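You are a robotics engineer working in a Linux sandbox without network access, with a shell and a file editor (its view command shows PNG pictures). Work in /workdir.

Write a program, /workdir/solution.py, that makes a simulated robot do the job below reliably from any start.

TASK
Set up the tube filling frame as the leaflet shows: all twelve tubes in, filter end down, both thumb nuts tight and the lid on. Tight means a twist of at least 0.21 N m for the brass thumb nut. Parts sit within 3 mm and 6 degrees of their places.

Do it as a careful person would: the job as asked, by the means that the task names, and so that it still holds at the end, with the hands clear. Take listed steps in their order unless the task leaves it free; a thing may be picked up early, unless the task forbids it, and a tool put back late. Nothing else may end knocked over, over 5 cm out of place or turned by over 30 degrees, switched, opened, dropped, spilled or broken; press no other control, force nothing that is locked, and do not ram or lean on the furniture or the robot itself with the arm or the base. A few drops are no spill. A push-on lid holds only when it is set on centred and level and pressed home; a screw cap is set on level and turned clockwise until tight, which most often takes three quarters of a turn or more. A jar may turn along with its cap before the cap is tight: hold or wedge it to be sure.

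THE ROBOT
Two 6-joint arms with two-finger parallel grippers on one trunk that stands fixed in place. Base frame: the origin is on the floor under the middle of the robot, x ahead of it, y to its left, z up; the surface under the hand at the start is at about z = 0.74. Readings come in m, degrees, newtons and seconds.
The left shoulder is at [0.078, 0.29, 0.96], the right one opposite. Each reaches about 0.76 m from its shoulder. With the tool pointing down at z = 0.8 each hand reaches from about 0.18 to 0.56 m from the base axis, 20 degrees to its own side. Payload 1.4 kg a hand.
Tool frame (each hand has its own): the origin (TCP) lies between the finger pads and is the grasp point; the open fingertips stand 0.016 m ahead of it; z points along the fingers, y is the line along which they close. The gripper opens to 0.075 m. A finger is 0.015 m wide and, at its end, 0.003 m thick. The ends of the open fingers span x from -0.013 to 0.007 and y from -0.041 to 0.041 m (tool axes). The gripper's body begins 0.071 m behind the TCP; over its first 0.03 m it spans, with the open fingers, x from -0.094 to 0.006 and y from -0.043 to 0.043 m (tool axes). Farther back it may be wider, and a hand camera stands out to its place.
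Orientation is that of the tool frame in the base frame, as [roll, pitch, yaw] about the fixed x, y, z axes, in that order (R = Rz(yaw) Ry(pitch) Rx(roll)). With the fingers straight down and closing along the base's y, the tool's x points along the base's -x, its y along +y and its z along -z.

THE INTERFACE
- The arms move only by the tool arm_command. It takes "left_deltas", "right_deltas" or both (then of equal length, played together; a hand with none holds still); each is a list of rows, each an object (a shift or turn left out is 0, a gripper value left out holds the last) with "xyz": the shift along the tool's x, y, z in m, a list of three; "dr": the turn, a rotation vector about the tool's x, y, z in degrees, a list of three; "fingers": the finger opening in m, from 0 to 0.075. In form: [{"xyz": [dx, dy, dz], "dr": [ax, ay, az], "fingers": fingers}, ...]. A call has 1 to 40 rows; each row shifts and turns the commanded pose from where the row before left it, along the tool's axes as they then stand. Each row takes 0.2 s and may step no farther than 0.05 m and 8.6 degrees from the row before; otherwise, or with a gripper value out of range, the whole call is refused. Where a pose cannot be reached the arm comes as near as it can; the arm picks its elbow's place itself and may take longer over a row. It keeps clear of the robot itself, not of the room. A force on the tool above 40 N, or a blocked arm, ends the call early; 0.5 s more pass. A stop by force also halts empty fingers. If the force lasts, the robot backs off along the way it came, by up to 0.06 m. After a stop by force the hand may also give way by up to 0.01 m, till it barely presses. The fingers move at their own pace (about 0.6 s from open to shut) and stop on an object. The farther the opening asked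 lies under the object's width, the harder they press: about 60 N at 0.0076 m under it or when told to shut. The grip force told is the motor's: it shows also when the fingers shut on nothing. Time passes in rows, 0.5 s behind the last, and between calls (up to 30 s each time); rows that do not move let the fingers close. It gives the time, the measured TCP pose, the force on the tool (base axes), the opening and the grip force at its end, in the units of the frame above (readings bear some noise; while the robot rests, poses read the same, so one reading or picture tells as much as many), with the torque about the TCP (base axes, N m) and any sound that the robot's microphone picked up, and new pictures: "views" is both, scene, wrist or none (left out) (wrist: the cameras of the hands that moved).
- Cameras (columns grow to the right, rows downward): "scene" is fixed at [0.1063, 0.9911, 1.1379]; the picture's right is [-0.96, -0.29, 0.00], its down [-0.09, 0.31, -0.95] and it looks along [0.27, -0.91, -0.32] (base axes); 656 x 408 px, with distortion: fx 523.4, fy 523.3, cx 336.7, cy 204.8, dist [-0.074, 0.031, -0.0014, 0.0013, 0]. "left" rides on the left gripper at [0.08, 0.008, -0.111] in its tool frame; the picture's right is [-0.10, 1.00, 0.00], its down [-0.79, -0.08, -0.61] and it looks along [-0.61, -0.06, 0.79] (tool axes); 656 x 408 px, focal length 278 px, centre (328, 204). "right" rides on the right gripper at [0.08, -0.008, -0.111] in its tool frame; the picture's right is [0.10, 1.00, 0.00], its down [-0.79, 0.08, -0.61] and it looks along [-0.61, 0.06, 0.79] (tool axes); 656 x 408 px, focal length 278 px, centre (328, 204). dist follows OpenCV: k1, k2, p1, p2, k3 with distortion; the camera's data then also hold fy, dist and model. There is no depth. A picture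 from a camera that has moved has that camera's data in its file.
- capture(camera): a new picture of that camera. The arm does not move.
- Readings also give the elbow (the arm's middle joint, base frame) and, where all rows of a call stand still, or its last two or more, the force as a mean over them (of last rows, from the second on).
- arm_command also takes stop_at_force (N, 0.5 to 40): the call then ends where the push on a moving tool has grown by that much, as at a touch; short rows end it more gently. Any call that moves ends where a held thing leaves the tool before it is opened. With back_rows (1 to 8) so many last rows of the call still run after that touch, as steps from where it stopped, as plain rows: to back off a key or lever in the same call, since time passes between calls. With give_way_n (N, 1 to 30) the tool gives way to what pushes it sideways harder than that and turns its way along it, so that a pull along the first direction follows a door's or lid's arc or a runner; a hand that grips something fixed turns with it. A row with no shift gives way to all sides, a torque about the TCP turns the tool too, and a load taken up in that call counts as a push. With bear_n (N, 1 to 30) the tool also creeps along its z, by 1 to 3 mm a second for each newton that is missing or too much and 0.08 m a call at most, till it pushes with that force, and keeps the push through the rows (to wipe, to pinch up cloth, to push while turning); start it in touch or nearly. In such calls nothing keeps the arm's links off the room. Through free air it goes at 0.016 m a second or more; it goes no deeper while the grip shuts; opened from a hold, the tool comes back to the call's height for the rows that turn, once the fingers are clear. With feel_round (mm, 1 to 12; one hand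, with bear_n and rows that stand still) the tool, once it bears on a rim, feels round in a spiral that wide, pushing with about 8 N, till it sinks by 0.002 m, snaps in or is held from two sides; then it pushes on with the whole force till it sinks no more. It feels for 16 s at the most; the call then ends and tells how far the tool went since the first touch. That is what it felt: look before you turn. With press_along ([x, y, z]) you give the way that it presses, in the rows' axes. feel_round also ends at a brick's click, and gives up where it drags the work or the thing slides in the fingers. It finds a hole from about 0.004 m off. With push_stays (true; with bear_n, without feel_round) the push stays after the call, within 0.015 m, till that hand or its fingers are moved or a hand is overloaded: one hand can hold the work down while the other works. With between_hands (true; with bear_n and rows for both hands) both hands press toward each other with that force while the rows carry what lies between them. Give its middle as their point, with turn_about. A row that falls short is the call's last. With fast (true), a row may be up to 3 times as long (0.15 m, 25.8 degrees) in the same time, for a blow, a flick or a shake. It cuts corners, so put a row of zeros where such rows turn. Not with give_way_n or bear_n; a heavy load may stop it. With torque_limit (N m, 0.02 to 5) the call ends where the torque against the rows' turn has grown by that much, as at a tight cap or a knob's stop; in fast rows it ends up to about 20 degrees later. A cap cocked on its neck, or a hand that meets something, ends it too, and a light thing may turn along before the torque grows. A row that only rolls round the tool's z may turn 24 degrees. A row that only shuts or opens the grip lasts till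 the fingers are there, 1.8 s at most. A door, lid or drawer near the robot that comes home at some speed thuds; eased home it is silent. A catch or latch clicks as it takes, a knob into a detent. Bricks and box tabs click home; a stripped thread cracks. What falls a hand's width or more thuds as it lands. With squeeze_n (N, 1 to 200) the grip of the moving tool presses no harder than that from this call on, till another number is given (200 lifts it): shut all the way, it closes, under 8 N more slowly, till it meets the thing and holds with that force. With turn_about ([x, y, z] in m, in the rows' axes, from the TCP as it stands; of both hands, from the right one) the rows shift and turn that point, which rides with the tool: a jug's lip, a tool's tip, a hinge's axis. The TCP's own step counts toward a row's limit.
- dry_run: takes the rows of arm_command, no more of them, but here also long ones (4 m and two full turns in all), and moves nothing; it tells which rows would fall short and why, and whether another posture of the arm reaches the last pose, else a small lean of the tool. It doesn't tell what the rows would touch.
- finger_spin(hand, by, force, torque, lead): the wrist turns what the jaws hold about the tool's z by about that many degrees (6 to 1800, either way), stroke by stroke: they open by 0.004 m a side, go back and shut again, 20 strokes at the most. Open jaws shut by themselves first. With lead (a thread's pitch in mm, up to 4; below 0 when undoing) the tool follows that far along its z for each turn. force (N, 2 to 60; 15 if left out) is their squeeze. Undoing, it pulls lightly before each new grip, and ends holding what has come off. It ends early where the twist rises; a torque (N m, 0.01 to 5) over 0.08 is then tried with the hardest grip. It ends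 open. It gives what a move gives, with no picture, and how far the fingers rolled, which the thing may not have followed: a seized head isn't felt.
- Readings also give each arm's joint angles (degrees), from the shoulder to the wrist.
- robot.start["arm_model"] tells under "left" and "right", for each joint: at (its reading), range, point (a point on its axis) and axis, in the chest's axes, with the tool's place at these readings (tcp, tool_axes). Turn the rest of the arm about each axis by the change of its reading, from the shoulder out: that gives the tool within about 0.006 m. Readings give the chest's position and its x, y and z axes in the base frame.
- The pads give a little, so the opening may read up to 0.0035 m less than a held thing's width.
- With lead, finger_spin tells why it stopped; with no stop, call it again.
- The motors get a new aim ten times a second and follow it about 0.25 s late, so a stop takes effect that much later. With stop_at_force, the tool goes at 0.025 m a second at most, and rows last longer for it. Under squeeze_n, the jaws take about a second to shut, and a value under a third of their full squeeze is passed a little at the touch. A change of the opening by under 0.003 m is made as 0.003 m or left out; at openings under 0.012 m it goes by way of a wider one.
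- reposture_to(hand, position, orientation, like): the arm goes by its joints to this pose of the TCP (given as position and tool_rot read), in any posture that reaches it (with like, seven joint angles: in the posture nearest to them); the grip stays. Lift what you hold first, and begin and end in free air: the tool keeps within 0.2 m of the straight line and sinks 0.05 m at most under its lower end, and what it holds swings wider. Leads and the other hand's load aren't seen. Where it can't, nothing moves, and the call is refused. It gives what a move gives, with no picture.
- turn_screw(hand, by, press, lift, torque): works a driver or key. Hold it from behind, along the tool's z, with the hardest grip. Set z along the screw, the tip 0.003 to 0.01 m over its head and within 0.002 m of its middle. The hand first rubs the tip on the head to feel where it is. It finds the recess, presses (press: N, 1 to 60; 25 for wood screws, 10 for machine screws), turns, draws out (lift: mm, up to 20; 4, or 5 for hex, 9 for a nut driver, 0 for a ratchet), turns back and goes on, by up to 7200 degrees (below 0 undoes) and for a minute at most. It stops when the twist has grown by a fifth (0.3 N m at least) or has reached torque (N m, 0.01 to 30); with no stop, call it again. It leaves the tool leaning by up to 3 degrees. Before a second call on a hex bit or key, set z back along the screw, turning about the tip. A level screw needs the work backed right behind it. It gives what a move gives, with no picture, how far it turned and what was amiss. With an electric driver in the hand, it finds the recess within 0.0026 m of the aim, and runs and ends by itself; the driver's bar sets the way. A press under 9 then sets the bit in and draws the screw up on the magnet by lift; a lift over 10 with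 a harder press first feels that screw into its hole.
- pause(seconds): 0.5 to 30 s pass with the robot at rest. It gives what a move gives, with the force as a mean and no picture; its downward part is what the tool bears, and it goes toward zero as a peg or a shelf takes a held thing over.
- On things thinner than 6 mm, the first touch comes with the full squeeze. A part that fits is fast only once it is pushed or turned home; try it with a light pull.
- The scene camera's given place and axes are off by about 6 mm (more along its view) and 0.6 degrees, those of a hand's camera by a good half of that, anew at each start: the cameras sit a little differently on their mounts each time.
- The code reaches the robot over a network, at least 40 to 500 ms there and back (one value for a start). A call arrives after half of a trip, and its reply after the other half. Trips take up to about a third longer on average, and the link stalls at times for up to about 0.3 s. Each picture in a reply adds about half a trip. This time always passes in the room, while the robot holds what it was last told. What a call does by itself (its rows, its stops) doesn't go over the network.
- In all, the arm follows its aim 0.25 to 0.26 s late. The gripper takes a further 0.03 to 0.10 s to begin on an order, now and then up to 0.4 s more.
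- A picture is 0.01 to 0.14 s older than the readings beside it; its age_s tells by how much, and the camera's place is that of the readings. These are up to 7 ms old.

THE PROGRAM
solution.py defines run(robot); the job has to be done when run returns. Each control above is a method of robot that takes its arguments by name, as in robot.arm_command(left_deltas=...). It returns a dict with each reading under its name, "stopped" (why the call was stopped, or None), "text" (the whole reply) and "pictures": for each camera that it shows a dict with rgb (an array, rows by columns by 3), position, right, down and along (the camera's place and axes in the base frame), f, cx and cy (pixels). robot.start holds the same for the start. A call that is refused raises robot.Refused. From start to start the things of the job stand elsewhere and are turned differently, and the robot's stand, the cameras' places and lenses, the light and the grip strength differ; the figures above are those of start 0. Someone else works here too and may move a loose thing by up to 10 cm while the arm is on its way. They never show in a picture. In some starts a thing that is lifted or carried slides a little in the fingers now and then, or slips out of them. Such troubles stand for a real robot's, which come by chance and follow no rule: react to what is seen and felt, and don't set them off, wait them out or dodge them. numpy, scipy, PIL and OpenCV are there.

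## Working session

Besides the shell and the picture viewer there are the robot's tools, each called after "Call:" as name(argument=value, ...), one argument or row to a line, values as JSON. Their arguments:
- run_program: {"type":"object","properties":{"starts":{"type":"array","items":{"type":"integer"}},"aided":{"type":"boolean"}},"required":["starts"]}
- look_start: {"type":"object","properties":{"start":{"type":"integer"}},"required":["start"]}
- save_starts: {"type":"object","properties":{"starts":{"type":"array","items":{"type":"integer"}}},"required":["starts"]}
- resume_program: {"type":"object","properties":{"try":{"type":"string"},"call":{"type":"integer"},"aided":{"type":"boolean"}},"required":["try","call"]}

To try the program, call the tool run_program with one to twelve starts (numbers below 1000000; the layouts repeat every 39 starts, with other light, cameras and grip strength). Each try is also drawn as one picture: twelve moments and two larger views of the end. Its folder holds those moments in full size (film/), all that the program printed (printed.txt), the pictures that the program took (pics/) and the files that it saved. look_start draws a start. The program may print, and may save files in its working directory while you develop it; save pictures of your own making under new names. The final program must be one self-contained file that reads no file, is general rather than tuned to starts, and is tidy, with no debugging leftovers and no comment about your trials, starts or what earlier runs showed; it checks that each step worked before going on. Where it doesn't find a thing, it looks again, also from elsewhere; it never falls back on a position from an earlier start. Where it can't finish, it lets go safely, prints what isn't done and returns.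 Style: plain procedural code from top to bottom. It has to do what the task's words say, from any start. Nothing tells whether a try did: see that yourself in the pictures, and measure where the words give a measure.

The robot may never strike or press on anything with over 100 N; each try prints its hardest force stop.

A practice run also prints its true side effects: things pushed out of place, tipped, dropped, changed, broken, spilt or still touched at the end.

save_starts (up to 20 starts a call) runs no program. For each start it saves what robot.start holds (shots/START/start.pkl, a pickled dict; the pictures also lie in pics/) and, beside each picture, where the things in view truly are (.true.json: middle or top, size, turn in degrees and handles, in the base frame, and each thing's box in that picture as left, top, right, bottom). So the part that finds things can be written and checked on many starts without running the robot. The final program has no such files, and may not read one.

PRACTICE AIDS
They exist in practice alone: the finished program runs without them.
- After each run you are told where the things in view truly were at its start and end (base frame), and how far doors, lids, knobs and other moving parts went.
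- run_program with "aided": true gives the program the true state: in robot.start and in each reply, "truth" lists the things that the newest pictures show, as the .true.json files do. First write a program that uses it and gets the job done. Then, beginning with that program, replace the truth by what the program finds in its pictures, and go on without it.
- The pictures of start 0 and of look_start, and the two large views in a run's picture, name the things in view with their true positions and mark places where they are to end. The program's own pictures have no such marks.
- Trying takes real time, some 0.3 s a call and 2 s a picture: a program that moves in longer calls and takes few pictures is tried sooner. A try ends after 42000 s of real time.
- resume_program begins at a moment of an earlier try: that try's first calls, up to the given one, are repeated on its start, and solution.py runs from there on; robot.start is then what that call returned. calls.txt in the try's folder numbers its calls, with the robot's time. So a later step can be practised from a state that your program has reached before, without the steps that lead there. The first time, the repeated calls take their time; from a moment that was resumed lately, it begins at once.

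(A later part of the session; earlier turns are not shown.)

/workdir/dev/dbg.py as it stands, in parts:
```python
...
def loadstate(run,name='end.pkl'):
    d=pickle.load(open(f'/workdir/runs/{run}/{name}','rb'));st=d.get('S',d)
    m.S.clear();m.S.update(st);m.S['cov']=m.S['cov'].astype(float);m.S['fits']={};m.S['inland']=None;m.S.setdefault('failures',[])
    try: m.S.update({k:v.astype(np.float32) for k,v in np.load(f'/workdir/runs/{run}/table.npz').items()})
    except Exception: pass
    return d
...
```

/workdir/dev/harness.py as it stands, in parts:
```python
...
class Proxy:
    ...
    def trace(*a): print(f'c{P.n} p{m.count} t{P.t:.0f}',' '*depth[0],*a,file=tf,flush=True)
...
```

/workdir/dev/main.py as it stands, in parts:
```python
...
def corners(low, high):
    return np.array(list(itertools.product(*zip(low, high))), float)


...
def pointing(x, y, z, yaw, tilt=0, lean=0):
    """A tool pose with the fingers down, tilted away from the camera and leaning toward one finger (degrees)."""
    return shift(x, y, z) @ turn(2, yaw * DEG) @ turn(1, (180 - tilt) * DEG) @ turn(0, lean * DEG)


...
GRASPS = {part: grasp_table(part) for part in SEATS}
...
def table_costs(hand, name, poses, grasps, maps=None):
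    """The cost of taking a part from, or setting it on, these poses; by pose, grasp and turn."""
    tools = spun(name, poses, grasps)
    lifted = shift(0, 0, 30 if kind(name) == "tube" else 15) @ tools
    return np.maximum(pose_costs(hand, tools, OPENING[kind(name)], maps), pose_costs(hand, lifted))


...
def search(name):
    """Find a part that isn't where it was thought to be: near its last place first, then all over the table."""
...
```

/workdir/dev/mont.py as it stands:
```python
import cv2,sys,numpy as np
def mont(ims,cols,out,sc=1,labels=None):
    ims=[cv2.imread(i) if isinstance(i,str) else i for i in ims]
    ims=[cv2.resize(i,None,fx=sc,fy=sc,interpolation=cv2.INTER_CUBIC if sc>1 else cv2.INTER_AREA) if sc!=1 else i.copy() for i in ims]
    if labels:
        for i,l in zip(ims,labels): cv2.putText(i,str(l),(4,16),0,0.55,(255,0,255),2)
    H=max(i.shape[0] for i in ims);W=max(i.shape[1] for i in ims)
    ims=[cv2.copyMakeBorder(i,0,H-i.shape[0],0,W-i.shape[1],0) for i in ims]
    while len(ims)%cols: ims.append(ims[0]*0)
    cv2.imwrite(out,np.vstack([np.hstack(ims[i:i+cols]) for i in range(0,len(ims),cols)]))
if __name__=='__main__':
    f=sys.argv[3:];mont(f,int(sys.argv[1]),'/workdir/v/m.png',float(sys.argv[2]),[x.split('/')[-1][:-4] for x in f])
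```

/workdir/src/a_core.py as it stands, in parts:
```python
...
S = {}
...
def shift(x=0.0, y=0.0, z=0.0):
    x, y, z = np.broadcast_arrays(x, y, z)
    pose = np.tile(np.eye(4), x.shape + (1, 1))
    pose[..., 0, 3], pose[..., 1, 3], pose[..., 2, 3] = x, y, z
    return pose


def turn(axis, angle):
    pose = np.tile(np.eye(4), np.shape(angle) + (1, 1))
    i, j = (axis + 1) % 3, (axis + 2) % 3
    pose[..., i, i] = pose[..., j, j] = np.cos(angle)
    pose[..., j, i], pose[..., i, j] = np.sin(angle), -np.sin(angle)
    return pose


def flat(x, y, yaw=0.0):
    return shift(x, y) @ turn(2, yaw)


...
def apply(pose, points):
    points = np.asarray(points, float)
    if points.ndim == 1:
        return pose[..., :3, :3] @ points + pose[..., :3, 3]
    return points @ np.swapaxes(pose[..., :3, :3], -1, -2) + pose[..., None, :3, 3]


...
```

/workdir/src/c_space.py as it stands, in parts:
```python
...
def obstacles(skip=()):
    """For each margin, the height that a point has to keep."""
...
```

View /workdir/v/m.png

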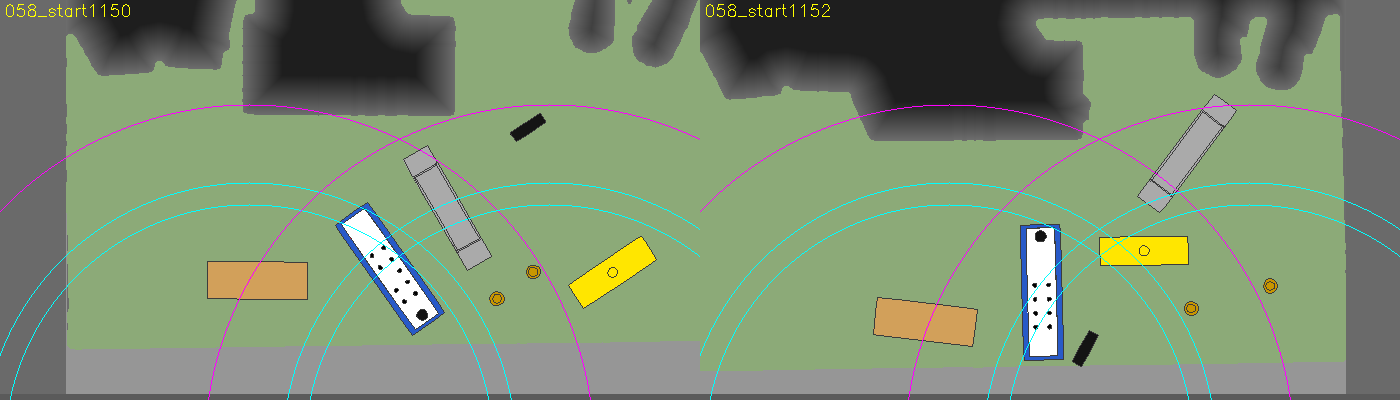

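```bash
cd /workdir; sed -n 1,110p runs/058_start1152/trace.txt | cut -c1-200
```

```text
c17 p16 t63  persist station_base
c17 p16 t63   tow_or_clear base ((112,[-0.7 -0.7],#17)) (sleeve 2)
c17 p16 t63    pick left sleeve 2 (<-1,5,55>,<-1,5,55>)
c18 p17 t85      see l 4 bad:  
c21 p17 t92     grip left sleeve 2
c22 p17 t95      = None open 21.4 grip 17.3 F [1.8, -0.3, -0.4] T [-0.02, 0.02, 0.0]
c24 p18 t99      see l 4 bad:   held sleeve 2 ok [279.1 135.   88.5]
c24 p18 t99    put_on_table left sleeve 2 {} #550
c25 p18 t102       ! heard: thud | stopped in row 8 (left hand): the held thing left the tool; the commanded pose is now the measured one
c25 p18 t102     RAISE stopped in row 8 (left hand): the held thing left the tool; the comman
c25 p18 t102   PRINT Trying again: stopped in row 8 (left hand): the he
c25 p18 t102   recover
c25 p18 t102    forget sleeve 2
c27 p18 t105   search sleeve 2
c28 p19 t107     see l 4 bad:  
c29 p20 t110     see l 6 bad:  
c29 p20 t110    detect (,) sleeve 2 [296.4 -53.7] 170
c29 p20 t110     = 0.68
c29 p20 t110    confirm sleeve 2
c30 p21 t112      see l 3 bad:  
c30 p21 t112   tow_or_clear base ((112,[-1.  -0.3],#13),(112,[-0.5 -0.9],#5)) ()
c30 p21 t112    tow base 112 [-1.  -0.3] #13
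c32 p22 t120      see l 5 bad:  
c34 p22 t125     grip left base
c35 p22 t127      = None open 7.7 grip 59.6 F [3.5, -1.2, 3.1] T [0.2, 0.24, 0.02]
c35 p22 t127     haul left [-139.1  -37.3] True
c47 p22 t148      = None open 7.7 G 60.0 F [-2.4, 4.8, 2.9] T [-0.12, -0.27, 0.02]
c49 p23 t152      see l 21 bad:  
c49 p23 t152   tow_or_clear base ((112,[-0.5 -0.9],#5)) ()
c49 p23 t152    tow base 112 [-0.5 -0.9] #5
c51 p24 t163      see r 12 bad:  
c54 p24 t170     grip right base
c55 p24 t172      = None open 7.7 grip 60.2 F [-2.6, -6.6, 1.8] T [0.22, -0.26, -0.03]
c55 p24 t172     haul right [-24.  -41.6] True
c61 p24 t182      = None open 7.7 G 60.1 F [0.3, -0.3, 1.7] T [-0.08, 0.19, -0.01]
c63 p25 t186      see r 13 bad:  
c63 p25 t186  persist advance pad
c63 p25 t186   tow_or_clear pad ((112,[-0.7 -0.7],#13)) ()
c63 p25 t186    tow pad 112 [-0.7 -0.7] #13
c64 p26 t194      see l 1 bad:  
c67 p26 t201     haul left [-103.9 -103.9] False
c76 p26 t217      = None open 0.0 G 46.0 F [-1.8, 0.0, 1.4] T [0.03, -0.04, -0.01]
c78 p27 t221      see l 3 bad:  
c78 p27 t221   pick left pad (<2,0,18>,<2,0,18>)
c80 p28 t228     see l 12 bad:  
c83 p28 t234    grip left pad
c84 p28 t236     = None open 52.8 grip 60.1 F [6.4, -0.4, 4.6] T [-0.25, 0.26, 0.17]
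c86 p29 t240     see l 12 bad:   held pad ok [565.6 308.4  90. ]
c86 p29 t240   put_in_frame left pad
c88 p30 t251     see l 9 bad:   held pad ok [373.5 112.8 177.8]
c88 p30 t251    watch_over left pad <0,0,16>
c90 p32 t256      see r 10 bad: pad t5 t9  held pad BAD [373.5 113.1 177.8]
c91 p32 t258    thread left pad <0,0,16>
c93 p33 t259      see l 9 bad:   held pad ok [375.7 113.4 156. ]
c93 p33 t259     watch_over left pad <0,0,16>
c94 p34 t259       see r 11 bad: t7 t9  held pad ok [376.8 113.2 154.5]
c98 p35 t264      see l 9 bad:   held pad ok [376.1 113.5 155.3]
c98 p35 t264      err pad [1.3 0.  3.7] side 1.4 top 3.8 F [-4.7  0.6 -2.1]
c99 p36 t267      see l 7 bad:   held pad ok [375.3 114.  140.6]
c99 p36 t267     watch_over left pad <0,0,16>
c101 p38 t267       see r 9 bad: pad t11 t5 t9  held pad BAD [375.3 114.  140.7]
c101 p38 t267      err pad [  0.5   0.  -10.9] side 0.6 top -10.3 F [ 1.  -0.1 -0.4]
c101 p38 t267     err pad [  0.5   0.  -10.9] side 0.6 top -10.3 F [ 1.  -0.1 -0.4]
c102 p38 t275    let_go left pad base <375,114,17> #6
c104 p39 t279      see l 8 bad:  
c104 p39 t279  persist advance block
c104 p39 t279   pick left block (<-2,0,22>,<-2,0,22>)
c105 p40 t286     see l 5 bad:  
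c108 p40 t292    grip left block
c109 p40 t294     = None open 56.0 grip 59.8 F [-4.4, -3.2, 2.5] T [0.24, -0.12, -0.05]
c111 p40 t298      ! stopped in row 5 (left hand): the held thing left the tool; the commanded pose is now the measured one
c111 p40 t298    RAISE stopped in row 5 (left hand): the held thing left the tool; the comman
c111 p40 t298   PRINT Trying again: stopped in row 5 (left hand): the he
c111 p40 t298   recover
c111 p40 t298    forget block
c113 p40 t300   search block
c114 p41 t304     see l 0 bad:  
c115 p42 t306     see l 3 bad:  
c115 p42 t306    detect (,) block [465.5 449.4] 170
c115 p42 t306     = 1.0
c115 p42 t306    confirm block
c116 p43 t310      see l 1 bad:  
c116 p43 t310   pick left block (<2,0,22>,<2,0,22>)
c117 p44 t314     see l 5 bad:  
c119 p44 t319    grip left block
c120 p44 t321     = None open 56.0 grip 59.9 F [2.9, 1.6, 4.2] T [0.09, 0.27, -0.12]
c122 p45 t325     see l 5 bad:   held block ok [480.7 456.6  96.3]
c122 p45 t325   put_in_frame left block
c123 p46 t332     see l 8 bad:   held block ok [373.8 114.4 178.8]
c124 p47 t334     see r 9 bad: t6 t8  held block ok [373.6 114.5 178.7]
c124 p47 t334    watch_over left block <0,0,24>
c125 p48 t337      see r 8 bad: t4 t6 t8  held block ok [373.8 114.3 178.7]
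c126 p48 t339    thread left block <0,0,24>
c130 p49 t343      see l 8 bad:   held block ok [374.4 114.3 154. ]
c130 p49 t343     watch_over left block <0,0,24>
c131 p50 t345       see r 6 bad: t3 t5  held block ok [374.4 114.3 153.8]
c133 p51 t346      see l 8 bad:   held block ok [375.6 114.1 154.8]
c133 p51 t346      err block [ 1.  -0.1  3.3] side 1.1 top 3.4 F [ 5.9  0.  -3.8]
c134 p52 t350      see l 7 bad:   held block ok [375.6 114.2 141.3]
c134 p52 t350     watch_over left block <0,0,24>
c135 p53 t352       see r 7 bad:   held block ok [375.5 114.4 141.2]
c135 p53 t352      err block [  0.9   0.  -10.3] side 1.1 top -10.3 F [-0.7 -0.4 -2. ]
c135 p53 t352     err block [  0.9   0.  -10.3] side 1.1 top -10.3 F [-0.7 -0.4 -2. ]
c136 p53 t358    let_go left block base <375,115,25> #6
c138 p54 t362      see l 8 bad:  
c138 p54 t362  persist advance tube 2
c138 p54 t362   pick left tube 2 (<2,0,89>,<2,0,89>)
c140 p55 t367     see l 14 bad: nut2 
c144 p55 t374    grip left tube 2
c145 p55 t377     = None open 6.7 grip 51.1 F [0.8, -0.5, 0.9] T [0.09, 0.01, 0.01]
```

```bash
cd /workdir; cat src/f_watch.py
```

```text
# ---------------------------------------------------------------- keeping track of the parts

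SURE = 0.6
TABLE_MIDDLE = np.array([480.0, 50, 0])


def bulk(view, name):
    """Of a part and the long parts on it, those that a picture should show, the plainest first.

    The rack is faint against the table, so its tubes stand for it.
    """
    members = children(name) if name == "rack" else [name] + [child for child in children(name) if child in LONG_PARTS]
    return sorted((member for member in members if view["shares"][member] is not None),
                  key=view["weights"].get, reverse=True)


def agreement(view, name):
    """The share of their edges that fit."""
    weights = np.array([view["weights"][member] for member in bulk(view, name)])
    return weights @ [view["shares"][member] for member in bulk(view, name)] / max(weights.sum(), 1)


def off_centre(view, name):
    """Whether a part in the hand that took this picture is placed beside the fingers' middle, where it can't be."""
    return S["parent"][name] == view["hand"] and abs((S["pose"][name] @ S["hold"][name])[1, 3]) > 2.5


def refit(view, name, deviations, frame=None, slid=0, witnesses=()):
    """Fit a part that may have shifted a little, after it has slid this far along its length.

    Witnesses are other pictures with their shares so far; these may not fall by much.
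    """
    before, shares, needed = remember(), dict(view["shares"]), max(0.66, agreement(view, name) + 0.1)
    S["pose"][name] = S["pose"][name] @ shift(slid)
    loosen(name, deviations, frame)
    plainest = bulk(view, name)[0]
    share = fit(view, plainest, search=True)
    if (share or 0) >= SURE:
        fit_all(view, [member for member in family(name) if member != plainest])
        view["shares"][plainest] = share
        if (agreement(view, name) >= needed and not off_centre(view, name)
                and all((fit(other, name) or 0) > earlier - 0.1 for other, earlier in witnesses)):
            return True
    S.update(before)
    view["shares"] = shares
    return False


def refit_held(view, name):
    """Fit a part that has shifted or swung in the fingers. How far a long one has slid shows only to the other hand."""
    hand, witnesses = S["parent"][name], []
    changes = [(spread(4, 4),), (spread((2, 14, 2), (6, 1, 6)), tool(hand) @ shift(0, 0, 6))]
    if hand != view["hand"]:
        own = picture(hand)
        witnesses.append((own, fit(own, name) or 0))
        if name in LONG_PARTS:
            changes += [(spread((1, 3, 1), (8, 1, 3)), None, slid) for slid in (28, -28, 56, -56, 84, -84)]
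    for change in changes:
        if refit(view, name, *change, witnesses=witnesses):
            return


def observe(view):
    """Correct the filter by a picture. Notes which parts it shows in their places, and which it should have shown."""
    held = children("left") + children("right")
    for name in held:
        loosen(name, spread(0.25, 0.25))
    fit_all(view, S["pose"])
    if max((share for share in view["shares"].values() if share is not None), default=1) < SURE:
        view.update(picture(view["hand"]))
        fit_all(view, S["pose"])
    note_camera(view)
    for name in children(None) + held:
        pose, share = where(name), agreement(view, name)
        if share >= SURE or not bulk(view, name):
            continue
        if name in held:
            refit_held(view, name)
        elif length(pose[:3, 3] - view["camera"][:3, 3]) < 520 and not refit(view, name, on_table(3, 4)):
            if share < 0.4 and name != "rack" and detect([view], name, pose[:2, 3], 130, fallen=True):
                fit_all(view, family(name))
            elif share < 0.35:
                S["doubted"].add(name)
    view["hidden"] = {name for name, share in view["shares"].items() if share is None}
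    view["shown"] = {name for name, share in view["shares"].items() if max(share or 0, agreement(view, name)) >= SURE}
    S["doubted"] -= view["shown"]
    return view


def viewpoint(hand, points, owners, across):
    """A free pose from which this hand's camera has these points near and in plain sight, and its cost.

    It looks across a given direction if it can, and stays where it is unless another place is clearly better.
    """
    random, maps, count = S["random"], obstacles(), 2200
    centre = points.mean(0)
    yaws = azimuth(hand, shift(*centre)) / DEG + random.uniform(-85, 85, count)
    poses = pointing(0, 0, 0, yaws, random.uniform(-25, 50, count))
    rays = unit(np.c_[random.uniform((-0.8, -0.55), (0.8, -0.12), (count, 2)), np.ones(count)])
    rays *= random.uniform(200, 620, (count, 1))
    poses[:, :3, 3] = centre - apply(poses @ S["mount"][hand], rays[:, None])[:, 0]
    poses[0] = tool(hand)
    cameras, angles = poses @ S["mount"][hand], true_joints(hand, poses)
    local, sights = apply(inverse(cameras), points), centre - cameras[:, :3, 3]
    right, down = (local[..., :2] / np.maximum(local[..., 2:], 1)).transpose(2, 0, 1)
    framed = (abs(right) < 1.1) & (down > -0.68) & (down < np.minimum(0.7 * abs(right) - 0.1, 0.4))
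    costs = length(sights) / 100 + 8 * (1 - framed.mean(1)) + pose_costs(hand, poses) + 0.3 * length(angles - angles[0])
    if across is None:
        costs += random.uniform(0, 0.7, count) + 3 * (length(poses[:, :3, 3] - poses[0, :3, 3]) < 30)
    else:
        costs += 5 * (unit(sights) @ unit(across)) ** 2 + (1 if S["failures"] else -0.7) * (np.arange(count) == 0)
    chosen = np.argsort(costs)[:400]
    chosen = chosen[(costs[chosen] < IMPOSSIBLE) & (arm_gap(hand, angles[chosen]) > 75 - 12 * (chosen == 0))]
    chosen = chosen[(crowding(hand, angles[chosen], hand_points(hand, 0), maps, 2) == 0) | (chosen == 0)][:40]
    centres, found = balls(OTHER[hand], angles_now(OTHER[hand])), [(np.inf, None)]
    for i in chosen:
        sight = np.linspace(cameras[i, :3, 3], points, 15)[:-2]
        covered = (length(sight[:, :, None] - centres) < 0.8 * BALL_RADII).any((0, 2))
        faces = occluders(cameras[i])
        faces = [each[~np.isin(faces[2] // 10, [PARTS.index(name) for name in owners])] for each in faces]
        covered |= hidden(faces, local[i], np.full(len(points), -1))
        found.append((costs[i] + 8 * covered.mean(), poses[i]))
    return min(found, key=lambda each: each[0])


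def look_at(points, owners=(), hands=SIDE, across=None):
    """Take a picture of some points with the free hand that sees them better."""
    options = [(*viewpoint(hand, points, owners, across), hand) for hand in hands if not children(hand)]
    _, pose, hand = min(options, key=lambda option: option[0])
    if pose is None:
        raise RuntimeError("no place to look from")
    return observe(picture(hand) if np.allclose(pose, tool(hand)) else travel(hand, pose, 0, look=True))


def look_at_part(name):
    return look_at(apply(where(name), part_points(name)[::11]), family(name))


def forget(name):
    for member in family(name)[::-1]:
        S["last"][member] = where(member)[:3, 3]
        del S["pose"][member], S["parent"][member]
        S["doubted"].discard(member)


def confirm(name):
    """Look at a part, twice if need be. One that doesn't show is given up, unless it carries others."""
    if any(name in look_at_part(name)["shown"] for _ in range(2)):
        return True
    if not children(name):
        forget(name)
    return False


def search(name):
    """Find a part that isn't where it was thought to be: near its last place first, then all over the table."""
    centre, views = where(name)[:3, 3] if name in S["pose"] else S["last"].get(name, TABLE_MIDDLE), []
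    support = SEATS[kind(name)][0] if kind(name) in SEATS else None
    for seat in seat_poses(name) if support == "base" or support and seated(support) else ():
        if length(seat[:2, 3] - centre[:2]) < 20:
            set_pose(name, support, seat, spread(0.5, (0.5, 0.5, 2)))
            if confirm(name):
                return
    for radius in (60, 110, 110, 160, 220, 300, 700, 700, 700, 700, 700, 700):
        spots = GRID[::10, ::10][(S["inland"][::10, ::10] > 0)]
        spots = spots[length(spots[:, :2] - centre[:2]) < max(radius, length(spots[:, :2] - centre[:2]).min() + 60)]
        middle = spots[S["random"].integers(len(spots))] if radius > 150 else spots.mean(0)
        views = views[-5:] + [look_at(spots[length(spots - middle) < 120])]
        if len(views) > 1 and detect(views, name, centre[:2], radius + 60, fallen=True) and confirm(name):
            return
    raise RuntimeError(f"the {kind(name)} is nowhere to be seen")


def locate(name):
    """Make sure of where a part is."""
    if not confirm(name):
        search(name)


def clear_doubts():
    for name in PARTS:
        if name not in S["pose"]:
            search(name)
    for name in standing():
        if name in S["doubted"] and (name != "rack" or children(name)):
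            locate(name)
```

```bash
cd /workdir; grep -n "^def \|^[A-Z_]* = " src/a_core.py src/b_see.py src/c_space.py src/d_move.py src/h_end.py | cut -c1-170; sed -n '/^def trial_poses/,/^def survey/p' src/b_see.py | head -150
```

```text
src/a_core.py:12:DEG = np.pi / 180
src/a_core.py:13:TABLE_HEIGHT = 740.0
src/a_core.py:14:SIDE = {"left": 1, "right": -1}
src/a_core.py:15:OTHER = {"left": "right", "right": "left"}
src/a_core.py:16:S = {}
src/a_core.py:21:def shift(x=0.0, y=0.0, z=0.0):
src/a_core.py:28:def turn(axis, angle):
src/a_core.py:36:def flat(x, y, yaw=0.0):
src/a_core.py:40:def inverse(pose):
src/a_core.py:47:def apply(pose, points):
src/a_core.py:54:def to_pose(step):
src/a_core.py:60:def to_step(pose):
src/a_core.py:64:def adjoint(pose):
src/a_core.py:71:def length(vectors):
src/a_core.py:75:def unit(vectors):
src/a_core.py:79:def heading(pose):
src/a_core.py:83:def spread(turns, shifts):
src/a_core.py:90:SHOULDER = {hand: shift(60, 300 * side, 220) for hand, side in SIDE.items()}
src/a_core.py:91:LINKS = (shift(), shift(20), shift(0, 0, 264), shift(-60, 0, 245), shift(0, 0, 74), shift())
src/a_core.py:92:AXES = (2, 1, 1, 1, 0, 2)
src/a_core.py:93:WRIST_TO_TCP = shift(44, 0, 166.3)
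src/a_core.py:94:JOINT_LOW = np.array([-125, -80, -90, -84, -84, -113]) * DEG
src/a_core.py:95:JOINT_HIGH = np.array([125, 112, 165, 84, 84, 113]) * DEG
src/a_core.py:97:ELBOW_ROOM = np.array([(-60, 14, 22, 31.5, 52, 165), (-120, -5.5, -4, 0, 16, 129)]) * DEG
src/a_core.py:98:LINK_MASSES = [(1, (0, 0, 130), 1.4), (2, (-50, 0, 120), 1.0), (3, (20, 0, 50), 0.45), (4, (0, 0, 30), 0.4),
src/a_core.py:101:ARM_SLOT = {"left": slice(0, 30), "right": slice(30, 60)}
src/a_core.py:102:PLAY_SPREAD = np.array([0.08, 0.07, 0.07, 0.14, 0.14, 0.22]) * DEG
src/a_core.py:103:ARM_MEAN = np.r_[np.array([0, 0.3, 0, 0, 0, 0, 0, 0.04, 0.04, 0.65, 0.9, 0.3, 0, -0.85, 0]) * DEG, np.zeros(15)]
src/a_core.py:104:ARM_SPREAD = np.r_[np.array([1, 0.6, 0.8, 3, 2, 3, 0.01, 0.04, 0.04, 0.3, 0.4, 0.3]) * DEG,
src/a_core.py:108:def azimuth(hand, pose):
src/a_core.py:112:def link_frames(hand, joints):
src/a_core.py:120:def ideal_joints(hand, pose):
src/a_core.py:136:def gravity_torques(hand, joints, masses):
src/a_core.py:145:def loads(hand):
src/a_core.py:149:def weight_torques(hand, joints):
src/a_core.py:153:def stand_error(hand):
src/a_core.py:157:def true_tool(hand, joints):
src/a_core.py:168:def true_camera(view):
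src/a_core.py:176:def tool(hand):
src/a_core.py:180:def true_joints(hand, poses):
src/a_core.py:184:def joint_room(hand, angles):
src/a_core.py:191:def readings_at(hand, angles):
src/a_core.py:200:POSTS = (-112, 112)
src/a_core.py:201:POST_TOP = 151
src/a_core.py:202:BLOCK_HOLES = [(28 * i - 70, y) for i in range(6) for y in (-14, 14)]
src/a_core.py:203:RACK_HOLES = [(32 * i - 80, y) for i in range(6) for y in (-18, 18)]
src/a_core.py:206:SOLIDS = {
src/a_core.py:220:HOLES = {
src/a_core.py:227:MASS = {"base": 0, "pad": 0.13, "block": 0.45, "tube": 0, "sleeve": 0.03, "tray": 0.35, "nut": 0.06, "lid": 0.06}
src/a_core.py:228:TUBES = [f"tube {i + 1}" for i in range(12)]
src/a_core.py:230:PARTS = ["base", "pad", "lid", "block", "tray", "rack"] + NUTS + SLEEVES + TUBES
src/a_core.py:231:PART_SLOT = {name: slice(60 + 6 * i, 66 + 6 * i) for i, name in enumerate(PARTS)}
src/a_core.py:232:LONG_PARTS = ("pad", "block", "tray")
src/a_core.py:235:def kind(name):
src/a_core.py:239:def children(parent):
src/a_core.py:243:def family(name):
src/a_core.py:247:def where(name):
src/a_core.py:256:def upright(name):
src/a_core.py:261:def where_with_jacobian(name):
src/a_core.py:272:def loosen(name, deviations, frame=None):
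src/a_core.py:281:def set_pose(name, parent, pose, deviations, frame=None):
src/a_core.py:287:def on_table(degrees, distance):
src/a_core.py:291:def correct(change):
src/a_core.py:297:def age_filter(hand, travel, amount=1):
src/a_core.py:309:def note_readings(reply):
src/a_core.py:321:def begin(robot):
src/b_see.py:4:FINGER = np.array([(16, 7, -5, 1.4), (-12, 8, -32, 5.9), (-20, 8, -40, 8.7), (-38, 8, -60, 16.2), (-52, 8, -94, 21.9),
src/b_see.py:7:HAND_BOXES = (((-96, -45, -85), (6, 45, -62)), ((-94, -22, -107), (-73, 22, -85)), ((-73, -29, -150), (-15, 29, -85)),
src/b_see.py:10:ARM_BALLS = ([(1, (0, 0, z), 50) for z in (90, 180, 264)] + [(2, (-60, 0, z), 42) for z in (20, 75, 130, 185)]
src/b_see.py:14:def corners(low, high):
src/b_see.py:18:def hand_pieces(hand, opening):
src/b_see.py:27:def arm_balls(hand, angles):
src/b_see.py:35:def ramp(values, low, high):
src/b_see.py:39:def wood_tone(view, tones):
src/b_see.py:53:def colour_maps(view):
src/b_see.py:69:def project(view, points):
src/b_see.py:74:def robot_mask(view):
src/b_see.py:92:def make_view(hand, picture):
src/b_see.py:101:def note_camera(view):
src/b_see.py:105:def pixel_index(view, pixels):
src/b_see.py:110:def edge_table(part):
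src/b_see.py:144:def face_table(part):
src/b_see.py:155:EDGES = {part: edge_table(part) for part in SOLIDS}
src/b_see.py:156:FACES = {part: face_table(part) for part in SOLIDS}
src/b_see.py:159:def occluders(camera):
src/b_see.py:171:def hidden(blockers, points, owners):
src/b_see.py:180:def edge_rows(name, eye):
src/b_see.py:211:def outline(view, name, pose, blockers):
src/b_see.py:230:def sample(image, pixels):
src/b_see.py:235:def find_edges(view, line, reach):
src/b_see.py:256:def relative(view, name):
src/b_see.py:263:def coarse_step(view, lines, pose, covariance):
src/b_see.py:288:def match(view, name, pose, covariance, step, blockers, reaches):
src/b_see.py:310:def fitting_share(line, fitting):
src/b_see.py:318:def fit(view, name, needed=0.6, search=False):
src/b_see.py:348:def shrink(cross, covariance, information):
src/b_see.py:353:def revisit(view):
src/b_see.py:359:def solve_afresh(views, prior, play):
src/b_see.py:384:def remember():
src/b_see.py:388:def probes(solid):
src/b_see.py:400:def tube_probes(places, gaps):
src/b_see.py:405:def known_pixels(view, skip):
src/b_see.py:420:def colour_score(views, masks, tries, colour, inside, around, wood_share=0.0):
src/b_see.py:436:def candidates(views, name, solid, near, radius):
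src/b_see.py:479:def trial_poses(views, name, near, radius, fallen):
src/b_see.py:497:def trial_share(views, name):
src/b_see.py:509:def detect(views, name, near=(520, 50), radius=720, fallen=False):
src/c_space.py:4:GRID = np.dstack([*(GRID_CORNER[:, None, None] + CELL * np.indices(GRID_SHAPE)), np.zeros(GRID_SHAPE)])
src/c_space.py:6:MARGINS = ((4, 0.9), (12, 12), (24, 25), (56, 55))
src/c_space.py:7:SMALL_PARTS_TOP = 60
src/c_space.py:8:HAND_BALLS = np.array([(-44, 0, -120, 45), (-45, 0, -60, 68), (-12, 0, -10, 45), (45, 0, -120, 25), (88, 0, -120, 25)])
src/c_space.py:9:BALL_RADII = np.r_[[radius for _, _, radius in ARM_BALLS], HAND_BALLS[:, 3]]
src/c_space.py:12:def cells(points):
src/c_space.py:17:def distance_from(mask):
src/c_space.py:21:def lattice(low, high, spacing):
src/c_space.py:28:def solid_points(solid):
src/c_space.py:36:PART_POINTS = {part: [solid_points(solid) for solid in solids] for part, solids in SOLIDS.items()}
src/c_space.py:37:BODY_POINTS = np.vstack([lattice(low, high, 11) for low, high in HAND_BOXES])
src/c_space.py:38:FINGER_POINTS = np.array([(x, y, z) for z in (16, 12, 8, 3, -2, -8, -14, -21, -29, -37, -45, -53, -61)
src/c_space.py:43:def hand_points(hand, opening):
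src/c_space.py:48:def part_points(name):
src/c_space.py:54:def carrier(name):
src/c_space.py:59:def part_heights(names):
src/c_space.py:68:def standing(skip=()):
src/c_space.py:72:def with_robot(heights):
src/c_space.py:77:def map_table(views):
src/c_space.py:99:def obstacles(skip=()):
src/c_space.py:109:def balls(hand, angles):
src/c_space.py:114:def tool_poses(hand, angles):
src/c_space.py:118:def angles_now(hand):
src/c_space.py:122:def crowding(hand, angles, points, maps, level):
src/c_space.py:137:def arm_gap(hand, angles):
src/c_space.py:146:def line(start, end, step=3 * DEG):
src/c_space.py:150:def straight(hand, start, end):
src/c_space.py:157:def way_out(hand, pose, points, maps, level):
src/c_space.py:176:def connect(hand, start, end, points, maps, level):
src/c_space.py:208:def load_points(hand, opening):
src/c_space.py:214:def escape(hand):
src/c_space.py:229:def ways(hand, poses, opening):
src/c_space.py:238:def above(hand, pose, opening):
src/c_space.py:245:def route(hand, goal, opening):
src/d_move.py:3:FRICTION = np.array([0.03, 0.22, 0.1, 0.4, 0.36, 0.45]) * DEG
src/d_move.py:4:STIFFNESS = np.array([80, 80, 80, 10, 10, 10])
src/d_move.py:5:ELBOW_SCATTER = 0.22 * DEG
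src/d_move.py:8:def pointing(x, y, z, yaw, tilt=0, lean=0):
src/d_move.py:13:def control(name, **arguments):
src/d_move.py:21:def command(hand, aims, fingers=None, look=False, **options):
src/d_move.py:43:def picture(hand, pictures=()):
src/d_move.py:49:def set_fingers(hand, opening, rows=2, look=False, **options):
src/d_move.py:53:def timed(hand, leg, speed):
src/d_move.py:67:def drive(hand, readings, bias=None, rest=1, **options):
src/d_move.py:81:def droop(hand, joints):
src/d_move.py:86:def learn_bias(hand):
src/d_move.py:92:def follow(hand, legs, speeds=40, afresh=False, **options):
src/d_move.py:101:def slide(hand, goal, speed=12, **options):
src/d_move.py:106:def travel(hand, goal, opening=None, look=False):
src/d_move.py:120:def rise(hand, look=False):
src/d_move.py:127:def levers(hand, point):
src/d_move.py:134:def bear(hand, force, point=(0, 0, 0)):
src/d_move.py:141:def touches(hand):
src/d_move.py:145:def creep(hand, point, miss):
src/d_move.py:156:def settle(hand, goal, point=(0, 0, 0), within=1.0, turned=1.5):
src/d_move.py:173:def park(hand):
src/d_move.py:182:SURVEY = ((290, 130, 245, -5, 0, 0), (440, 110, 215, -20, 18, 0), (480, 330, 215, -70, 15, -12),
src/d_move.py:186:def fit_all(view, names):
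src/d_move.py:190:def missing():
src/d_move.py:194:def pin_room(name):
src/d_move.py:201:def survey():
src/h_end.py:12:def stroke_plan(name):
src/h_end.py:29:def nut_gap(name):
src/h_end.py:33:def swing(hand, name, tools, end, speed=40, **options):
src/h_end.py:41:def stroke(hand, name, tools, enough=None):
src/h_end.py:69:def run_down(hand, name, tools):
src/h_end.py:78:def tighten(name):
src/h_end.py:102:def assemble(done):
src/h_end.py:117:def withdraw(hand):
src/h_end.py:124:STEPS = ["survey", "base", "pad", "block"] + TUBES + SLEEVES + ["tray"] + NUTS + ["tight " + n for n in NUTS] + ["lid"]
src/h_end.py:127:def run(robot):
def trial_poses(views, name, near, radius, fallen):
    """Where a part may be, upright first.

    Once it has left the fingers, a tube may also be in the rack, a nut lie on head and neck or on its rim, and a
    sleeve on its side; the end toward the robot then counts as the top.
    """
    poses = candidates(views, name, SOLIDS[kind(name)][0], near, radius)
    if fallen and name in TUBES:
        return poses + [pose @ shift(0, 0, 6) for pose in poses]
    if fallen and name in NUTS:
        rests = shift(-15, 0, 8.6) @ turn(1, 71.8 * DEG), shift(-15, 0, 14.25) @ turn(1, 90 * DEG)
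        return poses + [pose @ turn(2, i * 30 * DEG) @ rest for rest in rests for i in range(12) for pose in poses]
    if fallen and name in SLEEVES:
        return poses + [pose @ turn(2, np.pi * (pose[0, 0] < 0)) @ shift(35.5, 0, 11) @ turn(1, -90 * DEG)
                        for pose in candidates(views, name, ("box", BLACK, 0, 0, 35, 11, 0, 15), near, radius)]
    return poses


def trial_share(views, name):
    """Fit a part and what it carries to pictures. The rack would also fit a hole aside, but for its last two tubes."""
    shares = {member: [] for member in family(name)[::-1]}
    for view in views:
        if len(views) > 1:
            revisit(view)
        for member, found in shares.items():
            found += [share for share in [fit(view, member)] if share is not None]
    worst = sorted(np.mean(found) for member, found in shares.items() if found and member in TUBES)[:2]
    return min(np.mean(sum(shares.values(), []) or [0]), 0.35 + np.mean(worst) if worst and name == "rack" else 1)


def detect(views, name, near=(520, 50), radius=720, fallen=False):
    """Search pictures for a part on the table, and take it into the filter."""
    best = (0, remember())
    if name == "rack" and name not in S["pose"]:
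        set_pose(name, None, flat(-2000, 0), on_table(1, 1))
        for tube, (x, y) in zip(TUBES, RACK_HOLES):
            set_pose(tube, name, where(name) @ shift(x, y, 6), spread((0.3, 0.3, 1), 0.3))
    prepared = remember()
    for pose in trial_poses(views, name, near, radius, fallen):
        lying = pose[2, 2] < 0.9
        if lying and best[0] > 0.85:
            break
        set_pose(name, None, pose, on_table(12 if lying else 3, 6 if len(views) == 1 else 4))
        share = trial_share(sorted(views, key=lambda view: length(view["camera"][:3, 3] - pose[:3, 3])), name)
        share -= 0.05 * lying
        if share > max(best[0], 0.7 if name == "rack" else 0.78 if len(views) == 1 else 0.55):
            best = (share, remember())
        S.update({key: value.copy() for key, value in prepared.items()})
    S.update(best[1])
    return best[0]
```

```bash
cd /workdir; sed -n '/^def pointing/,/^def /p;/^def flat/,/^def /p;/^def upright/,/^def /p;/^def heading/,/^def /p;/^def on_table/,/^def /p' src/*.py; grep -n "SOLIDS = " -A28 src/*.py | cut -c1-160; grep -n "sleeve" src/*.py | cut -c1-170
```

```text
def flat(x, y, yaw=0.0):
    return shift(x, y) @ turn(2, yaw)


def inverse(pose):
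def heading(pose):
    return np.arctan2(pose[..., 1, 0], pose[..., 0, 0])


def spread(turns, shifts):
def upright(name):
    """A frame at a part's place that has the room's axes."""
    return shift(*where(name)[:3, 3])


def where_with_jacobian(name):
def on_table(degrees, distance):
    return spread((0.05, 0.05, degrees), (distance, distance, 0.2))


def correct(change):
def pointing(x, y, z, yaw, tilt=0, lean=0):
    """A tool pose with the fingers down, tilted away from the camera and leaning toward one finger (degrees)."""
    return shift(x, y, z) @ turn(2, yaw * DEG) @ turn(1, (180 - tilt) * DEG) @ turn(0, lean * DEG)


def control(name, **arguments):
src/a_core.py:206:SOLIDS = {
src/a_core.py-207-    "base": [("box", BLUE, 0, 0, 134.7, 39.4, 0.8, 14.5)] + [("rod", ANY, x, 0, 4, 4, 15, 149.6) for x in POSTS],
src/a_core.py-208-    "pad": [("box", RED, 0, 0, 128, 28, 0.5, 8)],
src/a_core.py-209-    "block": [("box", PALE, 0, 0, 128, 28, 0.6, 30)],
src/a_core.py-210-    "rack": [("box", ANY, 0, 0, 100, 37, 0, 29.5)],
src/a_core.py-211-    "tube": [("rod", PAPER, 0, 0, 3.92, 3.92, 30, 100), ("rod", CORK, 0, 0, 3.92, 3.92, 0, 30)],
src/a_core.py-212-    "sleeve": [("rod", BLACK, 0, 0, 11, 11, 0.3, 71)],
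src/a_core.py-213-    "tray": [("plate", PALE, 0, 0, 127.8, 27.6, 0, 8.5)]
src/a_core.py-214-    + [("wall", PALE, 0, y, 88, 1.4, 9, 22.4) for y in (-26.4, 26.4)]
src/a_core.py-215-    + [("wall", ANY, x, 0, 1.2, 25, 9, 22.4) for x in (-86.2, 86.2)],
src/a_core.py-216-    "nut": [("rod", BRASS, 0, 0, 14.25, 14.25, 16, 27), ("rod", BRASS, 0, 0, 9, 9, 0, 16)],
src/a_core.py-217-    "lid": [("plate", YELLOW, 0, 0, 88, 28, 0, 10), ("rod", BLACK, 0, 0, 9.9, 9.9, 10, 29.3)],
src/a_core.py-218-}
src/a_core.py-219-# x, y, radius and height of the holes' mouths
src/a_core.py-220-HOLES = {
src/a_core.py-221-    "pad": [(x, 0, 4.6, 7.5) for x in POSTS],
src/a_core.py-222-    "block": [(x, 0, 4.4, 29) for x in POSTS] + [(x, y, 4.3, 28.9) for x, y in BLOCK_HOLES],
src/a_core.py-223-    "sleeve": [(0, 0, 4.6, 71)],
src/a_core.py-224-    "tray": [(x, 0, 4.2, 8.6) for x in POSTS] + [(x, y, 8.8, 8.6) for x, y in BLOCK_HOLES],
src/a_core.py-225-    "nut": [(0, 0, 4.5, 27)],
src/a_core.py-226-}
src/a_core.py-227-MASS = {"base": 0, "pad": 0.13, "block": 0.45, "tube": 0, "sleeve": 0.03, "tray": 0.35, "nut": 0.06, "lid": 0.06}
src/a_core.py-228-TUBES = [f"tube {i + 1}" for i in range(12)]
src/a_core.py-229-SLEEVES, NUTS = ["sleeve 1", "sleeve 2"], ["nut 1", "nut 2"]
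src/a_core.py-230-PARTS = ["base", "pad", "lid", "block", "tray", "rack"] + NUTS + SLEEVES + TUBES
src/a_core.py-231-PART_SLOT = {name: slice(60 + 6 * i, 66 + 6 * i) for i, name in enumerate(PARTS)}
src/a_core.py-232-LONG_PARTS = ("pad", "block", "tray")
src/a_core.py-233-
src/a_core.py-234-
src/a_core.py:1:"""Set up the tube filling frame: pad, block, twelve tubes, sleeves, tray, thumb nuts and lid.
src/a_core.py:212:    "sleeve": [("rod", BLACK, 0, 0, 11, 11, 0.3, 71)],
src/a_core.py:223:    "sleeve": [(0, 0, 4.6, 71)],
src/a_core.py:227:MASS = {"base": 0, "pad": 0.13, "block": 0.45, "tube": 0, "sleeve": 0.03, "tray": 0.35, "nut": 0.06, "lid": 0.06}
src/a_core.py:229:SLEEVES, NUTS = ["sleeve 1", "sleeve 2"], ["nut 1", "nut 2"]
src/b_see.py:483:    sleeve on its side; the end toward the robot then counts as the top.
src/e_plan.py:4:WIDTH = {"base": 8, "pad": 56, "block": 56, "tray": 56, "tube": 8, "sleeve": 22, "nut": 28.5, "lid": 20}
src/e_plan.py:5:OPENING = {"base": 32, "pad": 75, "block": 75, "tray": 75, "tube": 22, "sleeve": 40, "nut": 46, "lid": 40}
src/e_plan.py:11:    "sleeve": ("base", [(x, 0) for x in POSTS], 54, POST_TOP - 54),
src/e_plan.py:32:        "sleeve": [(-3, np.clip(1.3 * t, 38, 52), 0, t, 0, abs(t - 20) / 30) for t in (0, 10, 20, 30, 40, 50, 58, 68)]
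src/e_plan.py:51:    return turn(2, (YAWS if kind(name) in ("tube", "sleeve", "nut") else np.array([0, 180])) * DEG)
src/e_plan.py:84:    sliding = kind(name) in ("pad", "block", "sleeve")
src/g_job.py:4:SQUEEZE = {"base": 200, "pad": 200, "block": 200, "tray": 200, "tube": 22, "sleeve": 20, "nut": 20, "lid": 20}
src/g_job.py:59:    come_down(hand, goal, heights=(30, 8) if kind(name) in ("tube", "sleeve") else (14,))
```

```bash
cd /workdir; python3 - <<'E'
import glob,re,collections
cnt=collections.Counter();runs=0;per=collections.Counter()
for f in sorted(glob.glob('runs/0[3-9]*/trace.txt')):
    L=open(f).read().split('\n');runs+=1
    last=None;n=0;ev=[];t0=0
    for l in L:
        m=re.search(r't(\d+)\s+grip (left|right) ([a-z]+)( \d+)?',l)
        if m: last=m.group(3)+(m.group(4) or '');n+=1;t0=int(m.group(1))
        if '! ' in l and 'left the tool' in l:
            t=int(re.search(r' t(\d+)',l).group(1))
            ev.append(f'{last}#{n}+{t-t0}s'+('(thud)' if 'thud' in l else ''));cnt[last.split()[0]]+=1
    if ev: print(f.split('/')[1],ev)
print(runs,cnt)
E
```

```text
031_start23 ['nut 1#19+9s', 'nut 1#23+9s']
035_start202 ['pad#4+6s']
036_start198 ['lid#1+20s']
037_start215 ['nut 2#22+7s']
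037_start232 ['block#7+5s']
039_start221 ['nut 1#1+5s']
039_start226 ['nut 1#1+179s']
040_start204 ['lid#54+8s']
041_start218 ['block#2+9s(thud)']
041_start219 ['nut 2#22+7s']
041_start223 ['pad#4+6s', 'nut 2#23+5s']
043_start449 ['lid#1+8s']
045_start250 ['lid#53+9s']
045_start256 ['pad#9+7s']
047_start313 ['pad#2+7s']
047_start318 ['lid#50+8s(thud)']
047_start326 ['nut 2#49+9s']
048_start336 ['pad#4+6s']
049_start338 ['lid#51+7s']
049_start343 ['nut 1#38+9s', 'nut 1#39+12s', 'nut 1#40+13s']
049_start344 ['tray#20+6s', 'nut 1#22+11s(thud)']
049_start349 ['lid#21+7s']
049_start357 ['lid#1+19s']
050_start1016 ['block#5+5s']
050_start1026 ['sleeve 1#1+15s(thud)']
050_start1047 ['nut 1#21+8s']
051_start1026 ['sleeve 1#22+8s']
055_start1057 ['pad#7+9s', 'pad#8+6s']
055_start1083 ['lid#57+7s']
055_start1090 ['block#8+4s']
056_start1098 ['tray#19+4s']
056_start1128 ['nut 1#23+7s']
058_start1146 ['pad#2+11s(thud)']
058_start1150 ['sleeve 2#17+6s']
058_start1152 ['sleeve 2#1+10s(thud)', 'block#5+6s']
178 Counter({'nut': 14, 'lid': 9, 'pad': 8, 'block': 5, 'sleeve': 4, 'tray': 2})
```

```bash
cd /workdir/dev; export PYTHONPATH=.:$PYTHONPATH; sed -n '/^def where(/,/^def correct/p' ../src/a_core.py; sed -n '/^def hand_points/,/^def line/p' ../src/c_space.py; cat > t112.py <<'E'
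from dbg import *
loadstate('058_start1150','end.pkl')
DEG=m.DEG
for n in list(m.S['pose']):
    if n!='sleeve 2' and m.S['parent'][n] is None: m.S['pose'][n]=m.flat(300,700)
m.S['ground'][:]=0
maps=m.obstacles(['sleeve 2'])
def row(t,d,h=35.5):
    p=m.pointing(0,0,0,0,t,0)
    tips=m.apply(p,m.corners((-5,0,16),(7,0,16)))
    s=np.sign(np.sin(t*DEG))
    c=m.apply(p,np.array([[1,0,12.]]))[0]
    return m.shift(s*d-s*(s*tips[:,0]).max(),0,h-c[2])@p
A=m.GRASPS['sleeve'][0]
ts=[t*s for t in (32,40,48,56,66,78,90,102,114,124,132,140,148) for s in (1,-1)]
B=np.array([row(t,9) for t in ts]);C=np.array([row(t,3.5) for t in ts]);D=np.array([row(t,-2) for t in ts])
print('depth of A', [round(abs(m.apply(a,m.corners((-5,0,16),(7,0,16)))[:,0]).max(),1) for a in A])
for lab,G in (('A',A),('B',B),('C',C),('D',D)):
    print(lab)
    for r in (200,230,260,300,400,500,540,570,600,630,660,690,720,750):
        s=''
        for psi in range(0,360,15):
            P=m.flat(60+r,-300,psi*DEG)@m.shift(35.5,0,11)@m.turn(1,-90*DEG)
            c=m.table_costs('right','sleeve 2',P,G,maps)
            s+='#' if c.min()<m.IMPOSSIBLE else '.'
        print(r,s)
E
python3 t112.py
```

```text
def where(name):
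    """A part's pose in the room. Each pose is kept relative to what carries the part."""
    if name is None:
        return np.eye(4)
    if name in SIDE:
        return tool(name)
    return where(S["parent"][name]) @ S["pose"][name]


def upright(name):
    """A frame at a part's place that has the room's axes."""
    return shift(*where(name)[:3, 3])


def where_with_jacobian(name):
    if name is None:
        return np.eye(4), np.zeros((6, len(S["cov"])))
    if name in SIDE:
        return true_tool(name, S["joints"][name])
    pose, jacobian = where_with_jacobian(S["parent"][name])
    pose = pose @ S["pose"][name]
    jacobian[:, PART_SLOT[name]] = adjoint(pose)
    return pose, jacobian


def loosen(name, deviations, frame=None):
    """Add doubt to a part's pose, given about the axes of a frame in the room (by default level, at the part)."""
    pose = where(name)
    if frame is None:
        frame = flat(pose[0, 3], pose[1, 3], heading(pose)) @ shift(0, 0, pose[2, 3])
    factor = adjoint(inverse(pose) @ frame) * deviations
    S["cov"][PART_SLOT[name], PART_SLOT[name]] += factor @ factor.T


def set_pose(name, parent, pose, deviations, frame=None):
    S["parent"][name], S["pose"][name] = parent, inverse(where(parent)) @ pose
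    S["cov"][PART_SLOT[name]] = S["cov"][:, PART_SLOT[name]] = 0
    loosen(name, deviations, frame)


def on_table(degrees, distance):
    return spread((0.05, 0.05, degrees), (distance, distance, 0.2))


def correct(change):
def hand_points(hand, opening):
    finger = FINGER_POINTS + (0, opening / 2, 0)
    return np.vstack([finger, finger * (1, -1, 1), BODY_POINTS * (1, SIDE[hand], 1)])


def part_points(name):
    """Points on a part and on all that it carries, in its own frame."""
    carried = [apply(S["pose"][child], part_points(child)) for child in children(name)]
    return np.vstack(PART_POINTS[kind(name)] + carried)


def carrier(name):
    """The hand that carries a part, or None."""
    return name if name is None or name in SIDE else carrier(S["parent"][name])


def part_heights(names):
    heights = np.zeros(GRID_SHAPE, np.float32)
    shapes = [apply(where(name), points) for name in names for points in PART_POINTS[kind(name)]]
    for points in sorted(shapes, key=lambda shape: shape[:, 2].max()):
        hull = cv2.convexHull(((points[:, :2] - GRID_CORNER)[:, ::-1] * 16 / CELL).round().astype(np.int32))
        cv2.fillConvexPoly(heights, hull, float(points[:, 2].max()), shift=4)
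    return heights


def standing(skip=()):
    return [name for name in S["pose"] if carrier(name) is None and name not in skip]


def with_robot(heights):
    x, y = GRID[..., 0], GRID[..., 1]
    return np.where(x > 170, heights, np.where((x < 100) & (abs(y) < 70), 900, 150)).astype(np.float32)


def map_table(views):
    """Find the bare table by its wood. What stands behind it is taken to be tall, the more so the farther back.

    The strips that the parts themselves hide count as bare.
    """
    votes, chances = np.zeros((2,) + GRID_SHAPE)
    for view in views:
        points = apply(inverse(view["camera"]), GRID)
        index = pixel_index(view, project(view, points))
        seen = (points[..., 2] > 50) & (length(points) < 2.8 * view["camera"][2, 3]) & ~known_pixels(view, ())[index]
        votes += seen & (view["maps"][WOOD][index] > 0.6)
        chances += seen
    wood = (votes > 0.3 * chances) | (distance_from(part_heights(standing()) > 0) < np.where(chances, 12, 40))
    wood = distance_from(distance_from(distance_from(wood) > 3) > 12) < 9
    contours = cv2.findContours(wood.astype(np.uint8), cv2.RETR_EXTERNAL, cv2.CHAIN_APPROX_NONE)[0]
    bare = cv2.fillPoly(np.zeros(GRID_SHAPE, np.uint8), [max(contours, key=cv2.contourArea)], 1) > 0
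    behind = ~bare & (bare.cumsum(0) > 0)
    aside = ~bare.any(0)
    heights = np.where(behind, np.minimum(100 + 2.5 * distance_from(~behind), 300), 110 * aside)
    S.update(ground=with_robot(heights), inland=distance_from(~bare) - distance_from(bare))


def obstacles(skip=()):
    """For each margin, the height that a point has to keep."""
    heights, maps, reached = np.maximum(S["ground"], part_heights(standing(skip))), [], 0
    disc = np.hypot(*np.indices((5, 5)) - 2) < 2.3
    for sideways, upward in MARGINS:
        heights, reached = cv2.dilate(heights, disc.astype(np.uint8), iterations=(sideways - reached) // 4), sideways
        maps.append(np.maximum(heights, SMALL_PARTS_TOP * (sideways == 24)) + upward)
    return maps


def balls(hand, angles):
    centres = [arm_balls(hand, angles), apply(link_frames(hand, angles)[6], HAND_BALLS[:, :3])]
    return apply(stand_error(hand), np.concatenate(centres, -2))


def tool_poses(hand, angles):
    return stand_error(hand) @ link_frames(hand, angles)[6]


def angles_now(hand):
    return true_joints(hand, tool(hand))


def crowding(hand, angles, points, maps, level):
    """For rows of joint angles, how many of these tool points and of the arm's balls come too near to things.

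    The wrist also has to stay ahead of the shoulder's axis, where the arm would change its posture.
    """
    places = apply(tool_poses(hand, angles).astype(np.float32), points)
    centres = balls(hand, angles)[:, :len(ARM_BALLS)]
    lower, wide = np.where((points[:, 2] < -10) & (level == 0), 4, 0), 12 * (level == 2)
    at_shoulder = (length(places[..., :2] - SHOULDER[hand][:2, 3]) < 95 + wide) & (places[..., 2] < 290 + wide)
    wrists = (link_frames(hand, angles)[4] - SHOULDER[hand])[:, :2, 3]
    folded = wrists[:, 0] * np.cos(angles[:, 0]) + wrists[:, 1] * np.sin(angles[:, 0]) < 70 + wide
    return ((at_shoulder | (places[..., 2] - lower < maps[level][cells(places)])).sum(1)
            + (centres[..., 2] < maps[3][cells(centres)]).sum(1) + folded)


def arm_gap(hand, angles):
    """For rows of joint angles, the gap to the other arm and to what that carries."""
    other = OTHER[hand]
    held = [apply(where(name), part_points(name)[::9]) for name in children(other)]
    centres = np.vstack([balls(other, angles_now(other))] + held)
    radii = np.r_[BALL_RADII, np.zeros(len(centres) - len(BALL_RADII))]
    return (length(balls(hand, angles)[:, :, None] - centres) - BALL_RADII[:, None] - radii).min((1, 2))


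def line(start, end, step=3 * DEG):
depth of A [np.float64(10.0), np.float64(8.2), np.float64(6.2), np.float64(6.3), np.float64(7.3), np.float64(7.9), np.float64(8.1), np.float64(8.1), np.float64(8.0), np.float64(8.2), np.float64(8.1), np.float64(7.8)]
A
200 ...###################..
230 ..#####################.
260 .######################.
300 ########################
400 #########.......########
500 #######...........######
540 ######.............#####
570 #####...............####
600 #####...............####
630 ####.................###
660 ###...................##
690 ##.....................#
720 ........................
750 ........................
B
200 ########################
230 ########################
260 ########################
300 ########################
400 ########################
500 ########################
540 ######.###########.#####
570 #####...#########...####
600 #####...#########...####
630 ####.....#######.....###
660 ###.......#####.......##
690 #...........#...........
720 ........................
750 ........................
C
200 ########################
230 ########################
260 ########################
300 ########################
400 ########################
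500 ########################
540 ########################
570 ########################
600 ######.###########.#####
630 #####...#########...####
660 ####.....#######.....###
690 ###.......#####.......##
720 ........................
750 ........................
D
200 ########################
230 ########################
260 ########################
300 ########################
400 ########################
500 ########################
540 ########################
570 ########################
600 ########################
630 ########################
660 ########################
690 #####...#########...####
720 ..##.....##...##.....##.
750 ........................
```

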